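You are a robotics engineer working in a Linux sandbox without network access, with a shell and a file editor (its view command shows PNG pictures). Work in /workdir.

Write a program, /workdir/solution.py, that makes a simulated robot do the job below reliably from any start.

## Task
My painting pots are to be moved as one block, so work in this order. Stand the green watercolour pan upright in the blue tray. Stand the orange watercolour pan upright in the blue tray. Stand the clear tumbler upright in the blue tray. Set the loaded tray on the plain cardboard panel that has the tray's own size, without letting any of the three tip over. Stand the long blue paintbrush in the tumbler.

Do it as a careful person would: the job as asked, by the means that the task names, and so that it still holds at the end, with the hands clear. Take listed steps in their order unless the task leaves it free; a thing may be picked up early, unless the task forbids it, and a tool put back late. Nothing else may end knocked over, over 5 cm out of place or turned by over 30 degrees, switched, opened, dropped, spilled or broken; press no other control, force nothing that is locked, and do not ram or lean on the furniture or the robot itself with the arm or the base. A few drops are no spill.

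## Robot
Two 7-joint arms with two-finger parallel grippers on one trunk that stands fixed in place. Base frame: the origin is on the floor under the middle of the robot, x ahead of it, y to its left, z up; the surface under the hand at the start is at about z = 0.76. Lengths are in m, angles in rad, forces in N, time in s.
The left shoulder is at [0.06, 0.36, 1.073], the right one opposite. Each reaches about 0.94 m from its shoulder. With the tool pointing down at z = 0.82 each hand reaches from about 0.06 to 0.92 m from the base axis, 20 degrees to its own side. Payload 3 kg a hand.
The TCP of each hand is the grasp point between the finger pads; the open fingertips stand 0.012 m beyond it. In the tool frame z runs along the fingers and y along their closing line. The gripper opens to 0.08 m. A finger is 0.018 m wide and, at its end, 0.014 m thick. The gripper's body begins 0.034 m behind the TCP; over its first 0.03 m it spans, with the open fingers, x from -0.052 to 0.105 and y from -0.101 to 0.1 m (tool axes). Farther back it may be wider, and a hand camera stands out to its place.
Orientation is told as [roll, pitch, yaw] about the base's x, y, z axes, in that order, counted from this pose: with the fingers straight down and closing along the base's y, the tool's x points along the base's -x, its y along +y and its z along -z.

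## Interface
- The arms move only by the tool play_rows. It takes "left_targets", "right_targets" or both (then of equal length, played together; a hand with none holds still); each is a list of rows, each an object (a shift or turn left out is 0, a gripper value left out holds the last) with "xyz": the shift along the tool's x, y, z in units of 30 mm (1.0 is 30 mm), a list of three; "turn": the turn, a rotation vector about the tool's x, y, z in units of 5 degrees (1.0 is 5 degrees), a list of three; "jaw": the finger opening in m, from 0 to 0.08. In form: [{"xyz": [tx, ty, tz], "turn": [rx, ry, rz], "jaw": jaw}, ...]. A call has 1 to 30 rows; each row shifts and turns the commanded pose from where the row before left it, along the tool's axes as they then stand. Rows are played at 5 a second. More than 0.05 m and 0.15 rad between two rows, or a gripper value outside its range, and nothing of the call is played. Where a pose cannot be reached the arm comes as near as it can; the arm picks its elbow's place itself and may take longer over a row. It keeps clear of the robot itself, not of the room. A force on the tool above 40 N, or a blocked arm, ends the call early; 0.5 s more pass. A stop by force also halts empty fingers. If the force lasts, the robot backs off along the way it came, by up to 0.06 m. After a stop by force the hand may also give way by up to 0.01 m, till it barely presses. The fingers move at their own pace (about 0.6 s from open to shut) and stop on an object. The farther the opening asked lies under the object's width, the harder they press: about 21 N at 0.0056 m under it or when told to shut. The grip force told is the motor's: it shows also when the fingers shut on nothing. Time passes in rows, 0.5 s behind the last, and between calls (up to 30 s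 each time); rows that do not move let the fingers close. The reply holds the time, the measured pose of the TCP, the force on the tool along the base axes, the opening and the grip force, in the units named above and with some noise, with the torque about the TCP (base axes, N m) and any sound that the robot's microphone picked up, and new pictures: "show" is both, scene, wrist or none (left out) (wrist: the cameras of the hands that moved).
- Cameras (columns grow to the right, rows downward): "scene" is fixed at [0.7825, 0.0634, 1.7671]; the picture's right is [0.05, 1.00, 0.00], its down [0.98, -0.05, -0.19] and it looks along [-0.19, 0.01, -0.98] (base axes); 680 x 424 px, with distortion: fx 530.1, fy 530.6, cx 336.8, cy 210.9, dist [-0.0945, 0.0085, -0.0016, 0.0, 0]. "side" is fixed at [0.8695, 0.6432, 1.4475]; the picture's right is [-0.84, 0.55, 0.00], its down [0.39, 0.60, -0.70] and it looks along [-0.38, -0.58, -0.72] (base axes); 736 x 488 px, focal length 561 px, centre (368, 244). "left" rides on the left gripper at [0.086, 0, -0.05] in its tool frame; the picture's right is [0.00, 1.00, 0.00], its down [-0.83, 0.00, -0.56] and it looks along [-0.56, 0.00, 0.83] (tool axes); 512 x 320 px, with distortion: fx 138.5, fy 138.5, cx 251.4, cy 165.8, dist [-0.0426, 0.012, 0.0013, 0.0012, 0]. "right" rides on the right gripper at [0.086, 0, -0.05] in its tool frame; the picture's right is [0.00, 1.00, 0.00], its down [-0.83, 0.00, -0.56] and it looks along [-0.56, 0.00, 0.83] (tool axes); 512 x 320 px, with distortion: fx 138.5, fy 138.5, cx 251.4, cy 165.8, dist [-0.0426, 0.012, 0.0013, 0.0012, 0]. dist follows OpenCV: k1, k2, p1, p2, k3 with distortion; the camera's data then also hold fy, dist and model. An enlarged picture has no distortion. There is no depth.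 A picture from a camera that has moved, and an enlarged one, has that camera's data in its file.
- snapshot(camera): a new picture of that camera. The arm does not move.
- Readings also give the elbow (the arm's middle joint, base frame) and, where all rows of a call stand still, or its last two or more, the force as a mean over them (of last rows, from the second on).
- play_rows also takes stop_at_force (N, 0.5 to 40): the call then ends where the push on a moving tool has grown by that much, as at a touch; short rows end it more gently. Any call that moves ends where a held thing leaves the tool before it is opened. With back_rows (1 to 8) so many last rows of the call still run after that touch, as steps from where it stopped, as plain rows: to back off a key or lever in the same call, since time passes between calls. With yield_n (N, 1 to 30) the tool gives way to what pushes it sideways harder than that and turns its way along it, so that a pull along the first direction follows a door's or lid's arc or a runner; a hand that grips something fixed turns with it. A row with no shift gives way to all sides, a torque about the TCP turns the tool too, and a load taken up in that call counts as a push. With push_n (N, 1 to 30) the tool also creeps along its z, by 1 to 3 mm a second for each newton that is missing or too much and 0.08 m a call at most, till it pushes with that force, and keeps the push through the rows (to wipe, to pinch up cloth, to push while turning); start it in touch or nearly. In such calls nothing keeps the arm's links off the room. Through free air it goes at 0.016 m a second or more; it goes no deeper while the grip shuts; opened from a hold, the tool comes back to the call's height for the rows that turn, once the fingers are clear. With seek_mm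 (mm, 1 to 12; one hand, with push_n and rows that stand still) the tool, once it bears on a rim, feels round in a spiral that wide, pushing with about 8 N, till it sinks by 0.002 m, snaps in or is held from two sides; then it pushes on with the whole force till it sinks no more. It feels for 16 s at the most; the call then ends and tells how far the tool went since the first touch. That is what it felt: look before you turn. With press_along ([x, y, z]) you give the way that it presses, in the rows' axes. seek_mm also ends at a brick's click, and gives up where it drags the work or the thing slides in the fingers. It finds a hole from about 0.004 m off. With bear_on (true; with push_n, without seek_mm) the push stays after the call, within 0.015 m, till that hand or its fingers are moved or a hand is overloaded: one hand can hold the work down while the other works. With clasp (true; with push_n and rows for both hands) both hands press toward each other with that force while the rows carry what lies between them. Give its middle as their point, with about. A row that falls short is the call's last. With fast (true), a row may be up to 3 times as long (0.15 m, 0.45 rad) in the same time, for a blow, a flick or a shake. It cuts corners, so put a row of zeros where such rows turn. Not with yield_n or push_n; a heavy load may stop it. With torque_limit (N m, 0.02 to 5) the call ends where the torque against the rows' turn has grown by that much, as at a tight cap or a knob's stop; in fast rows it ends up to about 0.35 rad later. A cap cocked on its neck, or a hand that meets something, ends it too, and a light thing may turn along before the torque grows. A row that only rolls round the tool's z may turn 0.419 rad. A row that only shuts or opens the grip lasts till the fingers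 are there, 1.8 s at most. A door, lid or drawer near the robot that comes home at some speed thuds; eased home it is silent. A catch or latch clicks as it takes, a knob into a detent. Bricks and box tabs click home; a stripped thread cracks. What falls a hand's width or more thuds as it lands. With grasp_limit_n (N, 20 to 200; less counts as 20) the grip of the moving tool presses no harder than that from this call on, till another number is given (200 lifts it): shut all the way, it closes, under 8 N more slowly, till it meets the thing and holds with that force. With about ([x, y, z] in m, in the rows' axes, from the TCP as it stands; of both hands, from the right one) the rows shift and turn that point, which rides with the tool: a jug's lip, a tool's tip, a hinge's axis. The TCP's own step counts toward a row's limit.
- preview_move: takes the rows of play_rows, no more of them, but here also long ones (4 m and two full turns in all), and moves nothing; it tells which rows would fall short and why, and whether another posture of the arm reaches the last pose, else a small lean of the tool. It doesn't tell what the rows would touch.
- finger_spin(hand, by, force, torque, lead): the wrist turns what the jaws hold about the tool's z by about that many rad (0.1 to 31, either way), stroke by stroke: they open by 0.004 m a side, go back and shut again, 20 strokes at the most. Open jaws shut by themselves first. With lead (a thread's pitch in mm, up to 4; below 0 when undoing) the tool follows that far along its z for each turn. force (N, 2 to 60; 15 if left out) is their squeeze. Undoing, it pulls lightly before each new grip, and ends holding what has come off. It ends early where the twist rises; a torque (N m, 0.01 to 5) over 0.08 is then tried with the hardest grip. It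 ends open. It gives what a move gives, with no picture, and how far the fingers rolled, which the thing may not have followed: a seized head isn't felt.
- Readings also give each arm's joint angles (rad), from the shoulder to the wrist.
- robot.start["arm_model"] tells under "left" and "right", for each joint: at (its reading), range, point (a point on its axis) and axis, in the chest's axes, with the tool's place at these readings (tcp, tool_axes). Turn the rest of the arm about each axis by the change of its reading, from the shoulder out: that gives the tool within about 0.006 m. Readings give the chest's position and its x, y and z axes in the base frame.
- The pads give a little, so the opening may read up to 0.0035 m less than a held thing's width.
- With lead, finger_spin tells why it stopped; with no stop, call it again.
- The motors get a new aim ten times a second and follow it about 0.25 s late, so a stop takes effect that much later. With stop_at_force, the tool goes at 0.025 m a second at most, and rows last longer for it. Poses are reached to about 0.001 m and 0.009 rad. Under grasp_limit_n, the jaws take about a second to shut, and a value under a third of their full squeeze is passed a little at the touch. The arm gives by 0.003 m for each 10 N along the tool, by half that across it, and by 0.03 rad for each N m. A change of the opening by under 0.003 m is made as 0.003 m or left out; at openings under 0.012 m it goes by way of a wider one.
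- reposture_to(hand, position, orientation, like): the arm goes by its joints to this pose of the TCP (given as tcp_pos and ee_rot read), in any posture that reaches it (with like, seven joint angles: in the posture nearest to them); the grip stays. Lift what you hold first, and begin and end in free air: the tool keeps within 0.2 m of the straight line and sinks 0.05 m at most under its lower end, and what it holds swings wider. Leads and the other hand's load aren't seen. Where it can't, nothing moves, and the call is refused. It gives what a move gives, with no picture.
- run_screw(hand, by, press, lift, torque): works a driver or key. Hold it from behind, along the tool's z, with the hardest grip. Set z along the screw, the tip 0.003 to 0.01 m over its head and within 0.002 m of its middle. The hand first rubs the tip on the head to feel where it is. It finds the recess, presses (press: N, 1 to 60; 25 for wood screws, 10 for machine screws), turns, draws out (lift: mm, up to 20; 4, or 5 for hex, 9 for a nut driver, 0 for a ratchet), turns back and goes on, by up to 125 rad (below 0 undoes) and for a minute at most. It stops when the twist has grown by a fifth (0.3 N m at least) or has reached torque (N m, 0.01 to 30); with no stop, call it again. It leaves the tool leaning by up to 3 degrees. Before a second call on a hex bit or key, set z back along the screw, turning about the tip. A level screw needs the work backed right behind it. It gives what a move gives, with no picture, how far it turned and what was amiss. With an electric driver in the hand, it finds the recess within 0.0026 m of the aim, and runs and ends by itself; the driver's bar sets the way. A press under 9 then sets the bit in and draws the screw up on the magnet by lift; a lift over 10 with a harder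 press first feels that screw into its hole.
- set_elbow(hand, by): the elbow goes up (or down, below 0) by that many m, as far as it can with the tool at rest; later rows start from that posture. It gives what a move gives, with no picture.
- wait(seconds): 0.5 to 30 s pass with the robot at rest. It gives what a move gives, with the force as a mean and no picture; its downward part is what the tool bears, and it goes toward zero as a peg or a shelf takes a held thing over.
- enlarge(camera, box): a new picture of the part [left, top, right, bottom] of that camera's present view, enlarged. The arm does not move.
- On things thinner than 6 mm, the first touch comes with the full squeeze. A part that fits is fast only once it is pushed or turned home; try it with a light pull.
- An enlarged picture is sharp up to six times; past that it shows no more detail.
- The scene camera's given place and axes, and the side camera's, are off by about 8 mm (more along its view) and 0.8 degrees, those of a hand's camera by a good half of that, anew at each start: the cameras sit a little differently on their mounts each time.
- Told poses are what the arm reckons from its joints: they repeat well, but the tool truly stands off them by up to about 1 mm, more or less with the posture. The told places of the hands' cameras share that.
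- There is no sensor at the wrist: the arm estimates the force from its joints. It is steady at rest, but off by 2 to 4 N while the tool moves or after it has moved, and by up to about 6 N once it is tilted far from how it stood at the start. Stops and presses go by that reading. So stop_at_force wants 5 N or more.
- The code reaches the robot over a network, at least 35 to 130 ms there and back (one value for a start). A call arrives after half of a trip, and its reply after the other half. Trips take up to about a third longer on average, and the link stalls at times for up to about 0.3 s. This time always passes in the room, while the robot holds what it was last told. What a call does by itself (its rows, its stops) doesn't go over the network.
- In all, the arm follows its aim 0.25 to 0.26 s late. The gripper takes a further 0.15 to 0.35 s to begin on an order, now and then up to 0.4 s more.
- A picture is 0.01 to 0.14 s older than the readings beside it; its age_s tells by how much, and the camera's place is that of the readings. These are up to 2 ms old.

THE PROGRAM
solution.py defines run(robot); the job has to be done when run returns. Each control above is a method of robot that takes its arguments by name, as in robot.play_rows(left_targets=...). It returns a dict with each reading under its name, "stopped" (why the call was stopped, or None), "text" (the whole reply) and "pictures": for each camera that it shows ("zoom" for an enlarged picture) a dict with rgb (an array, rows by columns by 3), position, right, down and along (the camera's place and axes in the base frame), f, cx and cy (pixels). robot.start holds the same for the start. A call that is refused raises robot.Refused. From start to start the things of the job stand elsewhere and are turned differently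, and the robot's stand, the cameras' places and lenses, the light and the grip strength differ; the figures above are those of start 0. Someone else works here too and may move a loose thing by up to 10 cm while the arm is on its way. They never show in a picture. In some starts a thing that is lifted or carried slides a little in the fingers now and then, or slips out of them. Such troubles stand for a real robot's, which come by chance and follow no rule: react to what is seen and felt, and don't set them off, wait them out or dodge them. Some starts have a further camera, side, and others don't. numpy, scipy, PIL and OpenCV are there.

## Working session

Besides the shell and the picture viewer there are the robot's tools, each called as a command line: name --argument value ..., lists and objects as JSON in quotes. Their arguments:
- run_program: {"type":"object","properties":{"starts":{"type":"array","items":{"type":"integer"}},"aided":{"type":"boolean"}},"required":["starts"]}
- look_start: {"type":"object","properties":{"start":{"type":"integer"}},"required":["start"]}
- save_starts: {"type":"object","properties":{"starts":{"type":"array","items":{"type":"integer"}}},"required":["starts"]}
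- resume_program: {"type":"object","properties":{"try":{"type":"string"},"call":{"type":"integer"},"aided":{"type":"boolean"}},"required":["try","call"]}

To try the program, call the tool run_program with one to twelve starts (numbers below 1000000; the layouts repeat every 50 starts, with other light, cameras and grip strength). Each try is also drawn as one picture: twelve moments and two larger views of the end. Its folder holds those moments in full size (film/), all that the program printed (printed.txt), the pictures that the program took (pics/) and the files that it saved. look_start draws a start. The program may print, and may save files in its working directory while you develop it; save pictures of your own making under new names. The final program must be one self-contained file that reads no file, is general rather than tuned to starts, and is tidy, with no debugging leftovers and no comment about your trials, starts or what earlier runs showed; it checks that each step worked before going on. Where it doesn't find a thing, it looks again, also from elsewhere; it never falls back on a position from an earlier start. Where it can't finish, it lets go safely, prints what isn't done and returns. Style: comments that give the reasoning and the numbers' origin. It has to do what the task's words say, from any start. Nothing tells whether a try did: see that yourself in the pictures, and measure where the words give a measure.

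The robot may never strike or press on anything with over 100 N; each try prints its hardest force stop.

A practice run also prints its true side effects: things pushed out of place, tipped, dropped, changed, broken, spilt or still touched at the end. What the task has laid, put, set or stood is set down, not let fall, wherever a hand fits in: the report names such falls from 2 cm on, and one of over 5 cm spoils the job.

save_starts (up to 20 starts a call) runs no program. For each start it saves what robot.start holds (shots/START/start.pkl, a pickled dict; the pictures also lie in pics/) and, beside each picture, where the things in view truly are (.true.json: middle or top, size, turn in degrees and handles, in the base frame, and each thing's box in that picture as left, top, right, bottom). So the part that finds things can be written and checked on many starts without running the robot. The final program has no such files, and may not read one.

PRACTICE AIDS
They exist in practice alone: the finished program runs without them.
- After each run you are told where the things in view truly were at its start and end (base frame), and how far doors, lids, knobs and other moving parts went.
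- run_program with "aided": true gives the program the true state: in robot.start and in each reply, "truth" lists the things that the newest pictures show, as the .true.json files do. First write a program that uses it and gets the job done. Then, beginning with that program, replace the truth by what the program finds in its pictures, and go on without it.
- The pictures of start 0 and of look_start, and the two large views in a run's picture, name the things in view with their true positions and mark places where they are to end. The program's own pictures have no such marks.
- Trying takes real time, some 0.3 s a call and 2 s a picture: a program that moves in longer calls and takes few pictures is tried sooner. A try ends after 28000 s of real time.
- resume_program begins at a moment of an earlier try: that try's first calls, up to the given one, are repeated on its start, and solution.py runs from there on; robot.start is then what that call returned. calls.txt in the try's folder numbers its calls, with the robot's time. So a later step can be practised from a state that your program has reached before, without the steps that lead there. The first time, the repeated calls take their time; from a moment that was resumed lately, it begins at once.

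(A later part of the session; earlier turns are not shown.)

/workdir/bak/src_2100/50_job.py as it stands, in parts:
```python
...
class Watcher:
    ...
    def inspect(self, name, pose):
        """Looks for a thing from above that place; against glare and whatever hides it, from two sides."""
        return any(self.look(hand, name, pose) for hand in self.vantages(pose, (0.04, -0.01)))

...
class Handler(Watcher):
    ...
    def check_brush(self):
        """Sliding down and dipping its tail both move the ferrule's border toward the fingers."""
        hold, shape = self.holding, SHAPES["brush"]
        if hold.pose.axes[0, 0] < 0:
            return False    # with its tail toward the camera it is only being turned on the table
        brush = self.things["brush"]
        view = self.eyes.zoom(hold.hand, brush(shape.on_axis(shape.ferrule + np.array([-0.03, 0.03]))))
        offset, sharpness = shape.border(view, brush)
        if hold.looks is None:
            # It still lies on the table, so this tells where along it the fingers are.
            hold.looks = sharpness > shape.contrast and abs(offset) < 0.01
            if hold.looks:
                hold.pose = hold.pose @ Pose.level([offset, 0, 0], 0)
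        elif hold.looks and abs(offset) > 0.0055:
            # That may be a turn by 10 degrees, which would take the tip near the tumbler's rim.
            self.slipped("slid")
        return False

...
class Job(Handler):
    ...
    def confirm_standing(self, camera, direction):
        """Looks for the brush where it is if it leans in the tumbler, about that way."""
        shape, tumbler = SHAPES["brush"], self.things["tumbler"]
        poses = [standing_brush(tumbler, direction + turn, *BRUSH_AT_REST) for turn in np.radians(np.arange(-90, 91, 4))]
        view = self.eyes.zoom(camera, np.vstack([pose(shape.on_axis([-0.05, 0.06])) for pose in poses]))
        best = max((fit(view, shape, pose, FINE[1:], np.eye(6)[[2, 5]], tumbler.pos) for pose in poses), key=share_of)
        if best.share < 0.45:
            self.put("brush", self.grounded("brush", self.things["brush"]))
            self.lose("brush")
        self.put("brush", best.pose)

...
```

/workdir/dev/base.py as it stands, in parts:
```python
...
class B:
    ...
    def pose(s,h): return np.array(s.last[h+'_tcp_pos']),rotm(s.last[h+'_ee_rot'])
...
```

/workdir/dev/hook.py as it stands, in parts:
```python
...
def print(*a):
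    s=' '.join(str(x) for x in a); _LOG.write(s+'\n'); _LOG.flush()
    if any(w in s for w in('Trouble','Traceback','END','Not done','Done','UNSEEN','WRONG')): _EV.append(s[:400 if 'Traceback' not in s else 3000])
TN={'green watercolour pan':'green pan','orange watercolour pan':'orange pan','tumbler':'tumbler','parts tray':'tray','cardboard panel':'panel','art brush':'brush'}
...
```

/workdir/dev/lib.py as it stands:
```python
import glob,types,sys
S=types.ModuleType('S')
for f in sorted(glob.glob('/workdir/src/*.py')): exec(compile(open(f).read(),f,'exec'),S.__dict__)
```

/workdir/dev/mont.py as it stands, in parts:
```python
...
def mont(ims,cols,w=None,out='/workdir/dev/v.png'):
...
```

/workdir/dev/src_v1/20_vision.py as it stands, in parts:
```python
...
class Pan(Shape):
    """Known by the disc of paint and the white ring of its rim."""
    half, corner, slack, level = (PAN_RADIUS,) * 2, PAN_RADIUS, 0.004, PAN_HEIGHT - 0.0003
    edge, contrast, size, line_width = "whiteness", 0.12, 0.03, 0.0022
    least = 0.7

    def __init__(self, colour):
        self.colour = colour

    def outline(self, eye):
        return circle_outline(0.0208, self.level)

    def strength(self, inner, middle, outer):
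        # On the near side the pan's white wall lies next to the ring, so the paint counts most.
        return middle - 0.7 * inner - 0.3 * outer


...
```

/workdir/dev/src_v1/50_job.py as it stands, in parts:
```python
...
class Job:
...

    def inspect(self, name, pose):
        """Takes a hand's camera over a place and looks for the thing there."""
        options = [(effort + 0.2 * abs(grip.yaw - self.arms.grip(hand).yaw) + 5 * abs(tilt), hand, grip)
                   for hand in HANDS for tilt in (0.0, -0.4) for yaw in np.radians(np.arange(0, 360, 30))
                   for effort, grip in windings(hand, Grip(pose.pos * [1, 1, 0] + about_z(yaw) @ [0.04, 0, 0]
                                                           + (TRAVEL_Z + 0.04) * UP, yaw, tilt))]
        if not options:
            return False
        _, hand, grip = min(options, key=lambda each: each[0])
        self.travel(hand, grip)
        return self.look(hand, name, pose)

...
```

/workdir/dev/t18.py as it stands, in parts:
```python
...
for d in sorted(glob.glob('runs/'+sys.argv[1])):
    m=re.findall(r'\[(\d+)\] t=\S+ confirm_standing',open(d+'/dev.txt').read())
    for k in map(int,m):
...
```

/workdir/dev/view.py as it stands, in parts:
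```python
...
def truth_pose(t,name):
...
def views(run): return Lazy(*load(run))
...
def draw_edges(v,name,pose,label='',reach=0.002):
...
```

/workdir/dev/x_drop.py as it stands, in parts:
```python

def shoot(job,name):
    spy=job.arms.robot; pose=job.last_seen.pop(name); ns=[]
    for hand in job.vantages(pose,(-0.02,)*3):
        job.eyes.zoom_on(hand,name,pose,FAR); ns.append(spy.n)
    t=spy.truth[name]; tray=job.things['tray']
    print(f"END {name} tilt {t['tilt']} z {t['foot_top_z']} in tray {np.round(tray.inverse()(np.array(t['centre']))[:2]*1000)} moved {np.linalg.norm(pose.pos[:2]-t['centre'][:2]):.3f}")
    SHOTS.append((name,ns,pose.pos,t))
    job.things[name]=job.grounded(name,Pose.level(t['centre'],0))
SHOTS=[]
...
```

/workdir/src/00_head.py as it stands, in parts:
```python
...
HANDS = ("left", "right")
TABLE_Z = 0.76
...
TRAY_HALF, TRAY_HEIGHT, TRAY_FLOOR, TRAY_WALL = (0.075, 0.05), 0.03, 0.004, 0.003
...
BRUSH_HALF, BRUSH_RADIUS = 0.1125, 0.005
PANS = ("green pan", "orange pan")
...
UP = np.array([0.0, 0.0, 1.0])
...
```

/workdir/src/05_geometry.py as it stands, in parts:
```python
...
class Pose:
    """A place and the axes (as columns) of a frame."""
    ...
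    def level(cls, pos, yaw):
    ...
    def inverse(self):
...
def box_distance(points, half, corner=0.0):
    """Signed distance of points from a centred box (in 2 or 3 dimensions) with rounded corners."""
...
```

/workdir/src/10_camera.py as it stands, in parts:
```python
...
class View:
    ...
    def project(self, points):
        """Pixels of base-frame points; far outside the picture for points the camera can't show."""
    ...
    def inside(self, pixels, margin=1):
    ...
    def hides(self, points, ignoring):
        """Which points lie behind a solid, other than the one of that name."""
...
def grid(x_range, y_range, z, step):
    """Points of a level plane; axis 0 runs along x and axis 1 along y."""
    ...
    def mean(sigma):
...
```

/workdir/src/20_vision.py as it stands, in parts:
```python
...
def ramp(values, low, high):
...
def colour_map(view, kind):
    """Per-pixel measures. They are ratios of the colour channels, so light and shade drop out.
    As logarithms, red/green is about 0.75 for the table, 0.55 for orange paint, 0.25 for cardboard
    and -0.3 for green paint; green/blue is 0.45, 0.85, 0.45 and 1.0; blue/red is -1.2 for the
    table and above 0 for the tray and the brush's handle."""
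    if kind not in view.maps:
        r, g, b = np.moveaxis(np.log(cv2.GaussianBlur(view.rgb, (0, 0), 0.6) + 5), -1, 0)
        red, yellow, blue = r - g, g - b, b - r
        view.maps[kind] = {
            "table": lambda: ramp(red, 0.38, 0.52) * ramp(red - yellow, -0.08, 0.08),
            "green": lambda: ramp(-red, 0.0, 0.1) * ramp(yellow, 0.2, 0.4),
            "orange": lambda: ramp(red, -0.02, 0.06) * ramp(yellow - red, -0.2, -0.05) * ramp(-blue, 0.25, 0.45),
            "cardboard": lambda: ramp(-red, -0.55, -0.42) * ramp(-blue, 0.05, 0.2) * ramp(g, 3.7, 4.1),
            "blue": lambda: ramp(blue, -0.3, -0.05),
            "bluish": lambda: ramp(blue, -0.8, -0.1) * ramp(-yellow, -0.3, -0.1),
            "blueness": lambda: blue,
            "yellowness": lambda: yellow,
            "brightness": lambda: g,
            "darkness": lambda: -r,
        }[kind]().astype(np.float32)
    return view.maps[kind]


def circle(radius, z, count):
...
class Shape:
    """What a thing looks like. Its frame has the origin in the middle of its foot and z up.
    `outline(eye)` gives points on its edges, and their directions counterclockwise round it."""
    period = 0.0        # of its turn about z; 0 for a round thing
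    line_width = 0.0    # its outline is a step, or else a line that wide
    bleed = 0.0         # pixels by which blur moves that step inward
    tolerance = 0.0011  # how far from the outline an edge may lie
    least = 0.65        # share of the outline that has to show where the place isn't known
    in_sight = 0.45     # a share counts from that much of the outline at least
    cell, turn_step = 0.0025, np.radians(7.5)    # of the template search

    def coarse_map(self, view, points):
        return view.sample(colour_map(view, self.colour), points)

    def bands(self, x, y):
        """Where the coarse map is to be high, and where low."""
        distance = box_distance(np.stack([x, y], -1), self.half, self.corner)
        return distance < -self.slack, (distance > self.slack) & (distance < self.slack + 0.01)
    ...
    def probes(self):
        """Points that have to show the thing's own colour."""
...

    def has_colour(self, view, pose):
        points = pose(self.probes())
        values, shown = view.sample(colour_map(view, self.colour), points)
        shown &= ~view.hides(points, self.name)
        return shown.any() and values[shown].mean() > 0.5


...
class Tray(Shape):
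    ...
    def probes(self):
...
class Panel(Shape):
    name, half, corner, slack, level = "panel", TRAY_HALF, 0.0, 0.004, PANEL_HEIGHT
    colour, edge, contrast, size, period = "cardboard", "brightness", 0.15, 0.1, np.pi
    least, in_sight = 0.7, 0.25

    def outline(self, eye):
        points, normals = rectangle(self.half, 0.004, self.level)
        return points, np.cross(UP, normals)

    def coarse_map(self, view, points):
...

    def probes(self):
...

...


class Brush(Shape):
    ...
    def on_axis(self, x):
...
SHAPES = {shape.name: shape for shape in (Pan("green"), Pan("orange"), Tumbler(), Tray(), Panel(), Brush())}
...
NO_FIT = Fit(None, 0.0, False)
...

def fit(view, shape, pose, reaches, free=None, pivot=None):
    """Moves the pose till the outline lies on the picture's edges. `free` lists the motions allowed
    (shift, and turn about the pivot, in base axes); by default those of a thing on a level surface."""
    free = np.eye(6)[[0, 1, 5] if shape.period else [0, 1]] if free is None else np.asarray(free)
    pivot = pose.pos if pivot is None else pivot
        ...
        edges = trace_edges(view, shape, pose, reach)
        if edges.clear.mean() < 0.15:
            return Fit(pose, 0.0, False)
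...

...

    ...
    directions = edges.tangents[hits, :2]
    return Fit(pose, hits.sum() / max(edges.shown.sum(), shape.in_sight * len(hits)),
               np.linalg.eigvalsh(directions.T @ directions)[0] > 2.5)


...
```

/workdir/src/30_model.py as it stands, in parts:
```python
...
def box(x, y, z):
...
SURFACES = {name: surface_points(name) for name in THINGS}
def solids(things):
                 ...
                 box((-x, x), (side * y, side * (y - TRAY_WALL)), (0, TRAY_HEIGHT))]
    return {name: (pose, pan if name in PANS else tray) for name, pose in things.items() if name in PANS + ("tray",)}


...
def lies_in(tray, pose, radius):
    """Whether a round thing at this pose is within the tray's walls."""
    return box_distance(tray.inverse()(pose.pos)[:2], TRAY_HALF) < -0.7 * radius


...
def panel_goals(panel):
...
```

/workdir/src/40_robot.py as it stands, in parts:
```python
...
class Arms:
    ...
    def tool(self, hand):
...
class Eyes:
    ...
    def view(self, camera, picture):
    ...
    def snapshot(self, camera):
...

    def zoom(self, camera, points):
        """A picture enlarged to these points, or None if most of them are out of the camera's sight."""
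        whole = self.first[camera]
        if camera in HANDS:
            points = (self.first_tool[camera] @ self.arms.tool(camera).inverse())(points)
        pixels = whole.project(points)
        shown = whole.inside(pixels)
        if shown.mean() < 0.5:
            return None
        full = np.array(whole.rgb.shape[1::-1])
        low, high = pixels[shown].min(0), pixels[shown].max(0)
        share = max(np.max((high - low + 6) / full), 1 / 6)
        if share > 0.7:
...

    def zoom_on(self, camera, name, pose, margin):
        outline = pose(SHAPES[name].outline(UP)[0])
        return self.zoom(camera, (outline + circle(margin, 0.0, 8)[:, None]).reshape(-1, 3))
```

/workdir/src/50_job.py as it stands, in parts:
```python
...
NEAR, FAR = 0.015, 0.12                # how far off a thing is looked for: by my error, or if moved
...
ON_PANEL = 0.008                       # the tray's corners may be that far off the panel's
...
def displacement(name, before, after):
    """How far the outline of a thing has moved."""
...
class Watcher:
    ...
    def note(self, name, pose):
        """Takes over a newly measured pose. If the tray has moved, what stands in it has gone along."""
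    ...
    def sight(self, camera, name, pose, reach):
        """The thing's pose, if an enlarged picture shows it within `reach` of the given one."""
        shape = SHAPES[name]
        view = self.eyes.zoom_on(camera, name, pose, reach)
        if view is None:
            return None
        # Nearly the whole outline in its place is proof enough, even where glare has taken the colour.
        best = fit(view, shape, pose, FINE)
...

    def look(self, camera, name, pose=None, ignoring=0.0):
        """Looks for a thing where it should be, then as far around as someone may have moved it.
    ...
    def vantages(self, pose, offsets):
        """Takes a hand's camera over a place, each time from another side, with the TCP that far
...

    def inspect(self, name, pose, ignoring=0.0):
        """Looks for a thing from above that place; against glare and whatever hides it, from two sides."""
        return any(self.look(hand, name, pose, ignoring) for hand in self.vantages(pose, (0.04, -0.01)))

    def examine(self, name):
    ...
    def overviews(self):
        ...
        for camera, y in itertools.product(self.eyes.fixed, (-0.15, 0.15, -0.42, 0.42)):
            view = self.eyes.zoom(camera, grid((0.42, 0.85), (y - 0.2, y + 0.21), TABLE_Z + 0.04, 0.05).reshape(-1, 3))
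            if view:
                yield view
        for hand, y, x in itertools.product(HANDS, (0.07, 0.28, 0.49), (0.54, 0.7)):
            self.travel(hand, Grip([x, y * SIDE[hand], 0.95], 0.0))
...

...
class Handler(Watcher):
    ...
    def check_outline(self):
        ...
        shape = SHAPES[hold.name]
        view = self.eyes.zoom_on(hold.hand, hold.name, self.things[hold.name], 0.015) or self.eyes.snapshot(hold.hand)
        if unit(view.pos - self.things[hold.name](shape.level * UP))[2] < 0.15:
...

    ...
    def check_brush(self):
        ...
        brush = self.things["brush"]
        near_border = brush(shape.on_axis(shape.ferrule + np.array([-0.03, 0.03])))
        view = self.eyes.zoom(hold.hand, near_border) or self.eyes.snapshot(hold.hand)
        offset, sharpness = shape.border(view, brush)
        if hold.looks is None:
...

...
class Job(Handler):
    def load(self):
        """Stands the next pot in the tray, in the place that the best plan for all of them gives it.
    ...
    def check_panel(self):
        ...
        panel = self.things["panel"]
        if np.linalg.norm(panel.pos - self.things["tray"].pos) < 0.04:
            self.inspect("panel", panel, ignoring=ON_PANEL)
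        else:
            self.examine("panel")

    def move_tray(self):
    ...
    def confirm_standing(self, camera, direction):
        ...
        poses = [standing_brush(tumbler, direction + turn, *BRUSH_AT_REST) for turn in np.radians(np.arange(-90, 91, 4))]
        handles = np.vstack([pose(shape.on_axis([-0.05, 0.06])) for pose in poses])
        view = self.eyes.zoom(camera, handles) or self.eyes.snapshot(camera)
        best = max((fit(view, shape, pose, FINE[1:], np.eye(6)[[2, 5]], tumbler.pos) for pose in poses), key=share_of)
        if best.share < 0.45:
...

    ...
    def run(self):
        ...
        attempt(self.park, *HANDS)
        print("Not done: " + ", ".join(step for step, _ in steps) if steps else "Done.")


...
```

View /workdir/dev/v.png

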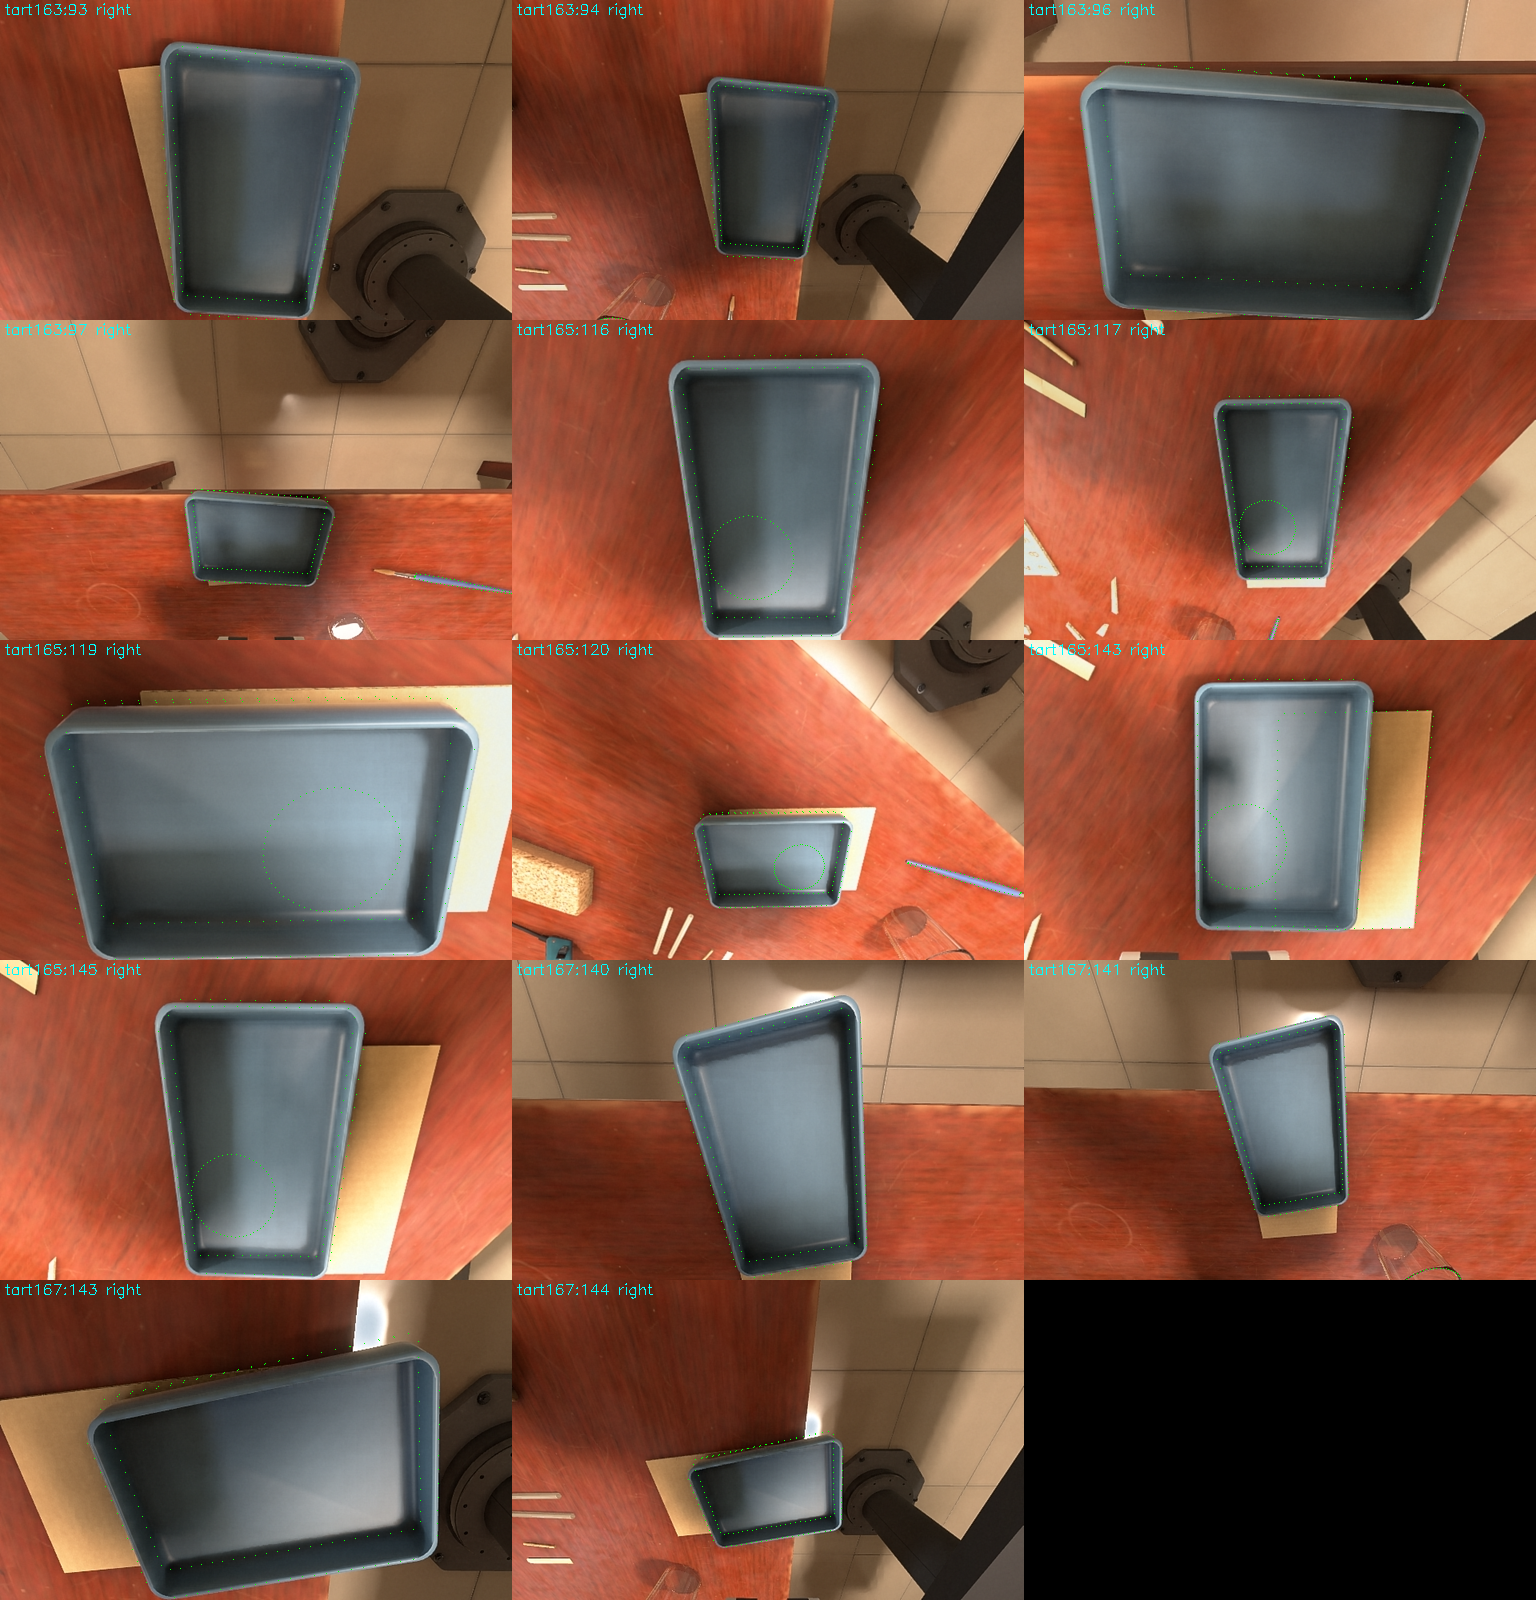

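```bash
cd /workdir; python3 - <<'E'
def sub(f,a,b):
    s=open(f).read(); assert s.count(a)==1,(f,a,s.count(a)); open(f,'w').write(s.replace(a,b))
M='src/30_model.py'; J='src/50_job.py'; V='src/20_vision.py'
sub(V,'''    in_sight = 0.45     # a share counts from that much of the outline at least
''','')
sub(V,'''max(edges.shown.sum(), shape.in_sight * len(hits))''','''max(edges.shown.sum(), in_sight * len(hits))''')
sub(V,'''def fit(view, shape, pose, reaches, free=None, pivot=None):
    """Moves the pose till the outline lies on the picture's edges. `free` lists the motions allowed
    (shift, and turn about the pivot, in base axes); by default those of a thing on a level surface."""
''','''def fit(view, shape, pose, reaches, free=None, pivot=None, in_sight=0.45):
    """Moves the pose till the outline lies on the picture's edges. `free` lists the motions allowed
    (shift, and turn about the pivot, in base axes); by default those of a thing on a level surface.
    If less than `in_sight` of the outline shows, what is lacking counts as missed."""
''')
sub(V,'if edges.clear.mean() < 0.15:','if edges.clear.mean() < in_sight / 3:')
sub(V,'''    least, in_sight = 0.7, 0.25
''','''    least = 0.7
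''')
sub(V,'''
    def has_colour(self, view, pose):
        """Most of it may be under the tray, but not out of the picture: there's other cardboard about."""
        return super().has_colour(view, pose) and view.inside(view.project(pose(self.probes()))).mean() > 0.7
''','')
sub(V,'''
    def coarse_map(self, view, points):
        # What the tray covers may or may not be the panel.
        values, shown = super().coarse_map(view, points)
        return np.where(view.hides(points, self.name), np.float32(0.5), values), shown
''','')
sub(V,'ramp(-blue, 0.05, 0.2) * ramp(g','ramp(-blue, 0.0, 0.1) * ramp(g')
open(V,'a').write('')
s=open(V).read().rstrip('\n')+'''


def detect_covered(view, shape, pose):
    """The best fit within some 0.05 m of the pose of a thing that shows only in part, or NO_FIT.
    Of fits that explain the picture equally well, the nearest wins."""
    shifts = np.linspace(-0.04, 0.04, 5)
    fits = [fit(view, shape, pose @ Pose.level([x, y, 0], turn), (0.014, 0.007, 0.003, 0.002), in_sight=0.2)
            for x, y, turn in itertools.product(shifts, shifts, (-0.1, 0.1))]
    return max((found for found in fits if found.share > 0.75 and shape.has_colour(view, found.pose)),
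               key=lambda found: found.share - 2 * np.linalg.norm(found.pose.pos - pose.pos), default=NO_FIT)


'''
open(V,'w').write(s)
sub(J,'''    def inspect(self, name, pose, ignoring=0.0):''','''    def inspect(self, name, pose):''')
sub(J,'''self.look(hand, name, pose, ignoring) for''','''self.look(hand, name, pose) for''')
sub(J,'''        if np.linalg.norm(panel.pos - self.things["tray"].pos) < 0.04:
            self.inspect("panel", panel, ignoring=ON_PANEL)
        else:
            self.examine("panel")
''','''        if box_distance(panel.inverse()(self.things["tray"](SURFACES["tray"]))[:, :2], TRAY_HALF).min() > 0.01:
            return self.examine("panel")
        for hand in self.vantages(panel, (0.04, 0.04, 0.04)):
            found = detect_covered(self.eyes.zoom_on(hand, "panel", panel, 0.06), SHAPES["panel"], panel).pose
            if found and displacement("panel", panel, found) > ON_PANEL:
                return self.note("panel", found)
''')
sub(M,'''    """Whether a round thing at this pose is within the tray's walls."""
    return box_distance(tray.inverse()(pose.pos)[:2], TRAY_HALF) < -0.7 * radius
''','''    """Whether a round thing at this pose is within the tray's walls, and not under a carried tray."""
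    x, y, z = tray.inverse()(pose.pos)
    return box_distance(np.array([x, y]), TRAY_HALF) < -0.7 * radius and z > -0.008
''')
sub(M,'''    return {name: (pose, pan if name in PANS else tray) for name, pose in things.items() if name in PANS + ("tray",)}
''','''    brush = [box((-BRUSH_HALF, BRUSH_HALF), (-BRUSH_RADIUS, BRUSH_RADIUS), (0, 2 * BRUSH_RADIUS))]
    boxes = {**dict.fromkeys(PANS, pan), "tray": tray, "brush": brush}
    return {name: (pose, boxes[name]) for name, pose in things.items() if name in boxes}
''')
E
cat > dev/t24.py <<'E'
import sys,glob,os,time; sys.path.insert(0,'/workdir/dev')
from view import *
for d in sorted(glob.glob('/workdir/runs/'+sys.argv[1])):
    V=views(os.path.basename(d)); out=[]
    for n,name,pos,axes,reach in pickle.load(open(d+'/sights.pkl','rb')):
        if name!='panel' or reach<0.1 or n not in V: continue
        v,e=V[n]; pose=S.Pose(pos,axes); T=truth_pose(e[3]['panel'],'panel'); t=time.time()
        f=S.detect_covered(v,S.SHAPES['panel'],pose)
        out.append(f"{n}:{S.displacement('panel',pose,T)*1000:.0f}>"+(f"{S.displacement('panel',f.pose,T)*1000:.0f}({f.share:.2f})" if f.pose else '-'))
    print(d[-3:],*out)
E
time python3 dev/t24.py '020*'; python3 dev/t24.py '01[89]*'; python3 - <<'E'
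import sys; sys.path.insert(0,'/workdir/dev')
from view import *
V=views('018_start117'); v,e=V[147]; p=S.Pose(*e[5]['things']['tumbler']); f=S.fit(v,S.SHAPES['tumbler'],p,S.FINE); print(f.share,f.firm,(f.pose.pos-truth_pose(e[3]['tumbler'],'tumbler').pos)*1000)
E
```

```text
156 45:1>- 48:1>- 69:13>2(1.00) 72:13>- 116:42>2(1.00) 144:62>1(1.00)
158 47:1>- 70:12>1(1.00) 114:38>1(1.00) 137:57>1(1.00)
160 49:1>- 72:13>- 128:30>2(1.00) 153:57>2(0.98)
163 48:2>- 94:32>2(1.00) 97:32>12(0.86) 120:39>2(1.00) 144:59>3(1.00) 147:59>1(1.00)
165 44:2>- 47:2>- 71:14>- 117:30>2(1.00) 120:30>3(1.00)
167 49:1>- 52:1>25(0.94) 95:24>1(1.00) 118:36>1(1.00) 141:62>2(1.00) 144:62>1(1.00)
112 163:2>-
113 128:1>-
114 126:1>-
115 149:2>-
116 136:1>-
117 131:1>-
118 170:1>-
119 136:2>-
120 142:2>-
121 134:1>-
122 121:1>-
123 122:1>-
124 131:1>-
125
126 142:2>-
127 119:1>-
128 133:1>-
129 125:1>-
150 162:41>2(0.95)
151 132:1>-
152 120:3>-
153 140:1>-
154 123:1>-
155 134:1>-
0.5882352941176471 True [-2.47  0.5   0.5 ]
real	0m21.001s
user	0m20.952s
sys	0m0.208s
```

```bash
cd /workdir; python3 - <<'E'
import sys; sys.path.insert(0,'/workdir/dev')
from view import *
ims=[]
for run,n in(('020_start167',52),('020_start163',97)):
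    V=views(run); v,e=V[n]; pose=S.Pose(*e[5]['things']['panel']); f=S.detect_covered(v,S.SHAPES['panel'],pose)
    ims.append(draw_edges(v,'panel',f.pose,str(f.firm)))
V=views('018_start117'); v,e=V[147]; p=S.Pose(*e[5]['things']['tumbler']); ims.append(draw_edges(v,'tumbler',p))
mont(ims,3,512)
E
```

```text
(no output)
```

View /workdir/dev/v.png

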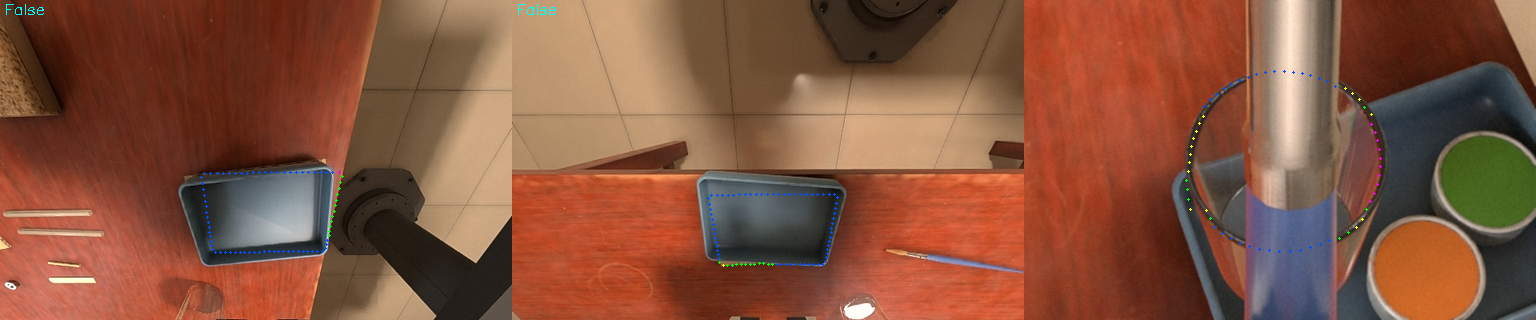

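```bash
cd /workdir; python3 - <<'E'
def sub(f,a,b):
    s=open(f).read(); assert s.count(a)==1,(f,a,s.count(a)); open(f,'w').write(s.replace(a,b))
M='src/30_model.py'; J='src/50_job.py'; V='src/20_vision.py'; R='src/40_robot.py'
sub(V,'if found.share > 0.75 and shape.has_colour(view, found.pose)),','if found.firm and found.share > 0.75 and shape.has_colour(view, found.pose)),')
sub(R,'''    def zoom(self, camera, points):
        """A picture enlarged to these points, or None if most of them are out of the camera's sight."""
        whole = self.first[camera]
        if camera in HANDS:
            points = (self.first_tool[camera] @ self.arms.tool(camera).inverse())(points)
        pixels = whole.project(points)
        shown = whole.inside(pixels)
        if shown.mean() < 0.5:
            return None
        full = np.array(whole.rgb.shape[1::-1])
        low, high = pixels[shown].min(0), pixels[shown].max(0)
''','''    def in_sight(self, camera, points):
        """The pixels of those points that the camera would show now."""
        if camera in HANDS:
            points = (self.first_tool[camera] @ self.arms.tool(camera).inverse())(points)
        pixels = self.first[camera].project(points)
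        return pixels[self.first[camera].inside(pixels)]

    def sees(self, camera, points):
        return len(self.in_sight(camera, points)) >= len(points) / 2

    def zoom(self, camera, points):
        """A picture enlarged to these points; the whole one if they nearly fill it or are out of sight."""
        pixels, full = self.in_sight(camera, points), np.array(self.first[camera].rgb.shape[1::-1])
        low, high = (pixels.min(0), pixels.max(0)) if len(pixels) else (0, full)
''')
sub(R,'''
    def zoom_on(self, camera, name, pose, margin):
        outline = pose(SHAPES[name].outline(UP)[0])
        return self.zoom(camera, (outline + circle(margin, 0.0, 8)[:, None]).reshape(-1, 3))
''','''

def surroundings(name, pose, margin):
    """Points up to that far round a thing's outline."""
    return (pose(SHAPES[name].outline(UP)[0]) + circle(margin, 0.0, 8)[:, None]).reshape(-1, 3)
''')
sub(J,'''        shape = SHAPES[name]
        view = self.eyes.zoom_on(camera, name, pose, reach)
        if view is None:
            return None
''','''        shape, area = SHAPES[name], surroundings(name, pose, reach)
        if not self.eyes.sees(camera, area):
            return None
        view = self.eyes.zoom(camera, area)
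''')
sub(J,'''            view = self.eyes.zoom(camera, grid((0.42, 0.85), (y - 0.2, y + 0.21), TABLE_Z + 0.04, 0.05).reshape(-1, 3))
            if view:
                yield view
''','''            area = grid((0.42, 0.85), (y - 0.2, y + 0.21), TABLE_Z + 0.04, 0.05).reshape(-1, 3)
            if self.eyes.sees(camera, area):
                yield self.eyes.zoom(camera, area)
''')
sub(J,'''self.eyes.zoom_on(hold.hand, hold.name, self.things[hold.name], 0.015) or self.eyes.snapshot(hold.hand)''','''self.eyes.zoom(hold.hand, surroundings(hold.name, self.things[hold.name], NEAR))''')
sub(J,'''        near_border = brush(shape.on_axis(shape.ferrule + np.array([-0.03, 0.03])))
        view = self.eyes.zoom(hold.hand, near_border) or self.eyes.snapshot(hold.hand)
''','''        view = self.eyes.zoom(hold.hand, brush(shape.on_axis(shape.ferrule + np.array([-0.03, 0.03]))))
''')
sub(J,'''        handles = np.vstack([pose(shape.on_axis([-0.05, 0.06])) for pose in poses])
        view = self.eyes.zoom(camera, handles) or self.eyes.snapshot(camera)
''','''        view = self.eyes.zoom(camera, np.vstack([pose(shape.on_axis([-0.05, 0.06])) for pose in poses]))
''')
sub(J,'''            found = detect_covered(self.eyes.zoom_on(hand, "panel", panel, 0.06), SHAPES["panel"], panel).pose
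''','''            view = self.eyes.zoom(hand, surroundings("panel", panel, 0.06))
            found = detect_covered(view, SHAPES["panel"], panel).pose
''')
sub('dev/x_drop.py','job.eyes.zoom_on(hand,name,pose,FAR)','job.eyes.zoom(hand,surroundings(name,pose,FAR))')
E
grep -n zoom_on src/* dev/hook.py; python3 dev/t24.py '020*'; dev/build.sh dev
cat > dev/verdict.py <<'E'
# last truth of each run vs. the goal, and the events
import sys,glob,os; sys.path.insert(0,'/workdir/dev')
from view import *
for d in sorted(glob.glob('/workdir/runs/'+sys.argv[1])):
    log,m=load(os.path.basename(d)); T=log[-1][3]
    off=S.displacement('tray',S.panel_goals(truth_pose(T['panel'],'panel'))[0],truth_pose(T['tray'],'tray'))
    ev=[l.strip().replace('Trouble: the ','').replace('Trouble ','')[:45] for l in open(d+'/dev.txt') if l.startswith(('Trouble','Not done','Traceback')) or 'WRONG' in l]
    print(d[-3:],'off %.0f'%(off*1000),'tilts',[T[p]['tilt'] for p in S.POTS+('brush',)],'; '.join(ev))
E
```

```text
156 45:1>- 48:1>- 69:13>16(0.79) 72:13>- 116:42>2(1.00) 144:62>1(1.00)
158 47:1>- 70:12>- 114:38>1(1.00) 137:57>1(1.00)
160 49:1>- 72:13>- 128:30>2(1.00) 153:57>2(0.98)
163 48:2>- 94:32>2(1.00) 97:32>- 120:39>2(1.00) 144:59>- 147:59>1(1.00)
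165 44:2>- 47:2>- 71:14>- 117:30>2(1.00) 120:30>3(1.00)
167 49:1>- 52:1>- 95:24>1(1.00) 118:36>1(1.00) 141:62>2(1.00) 144:62>1(1.00)
 1917 11821 97882 solution.py
```

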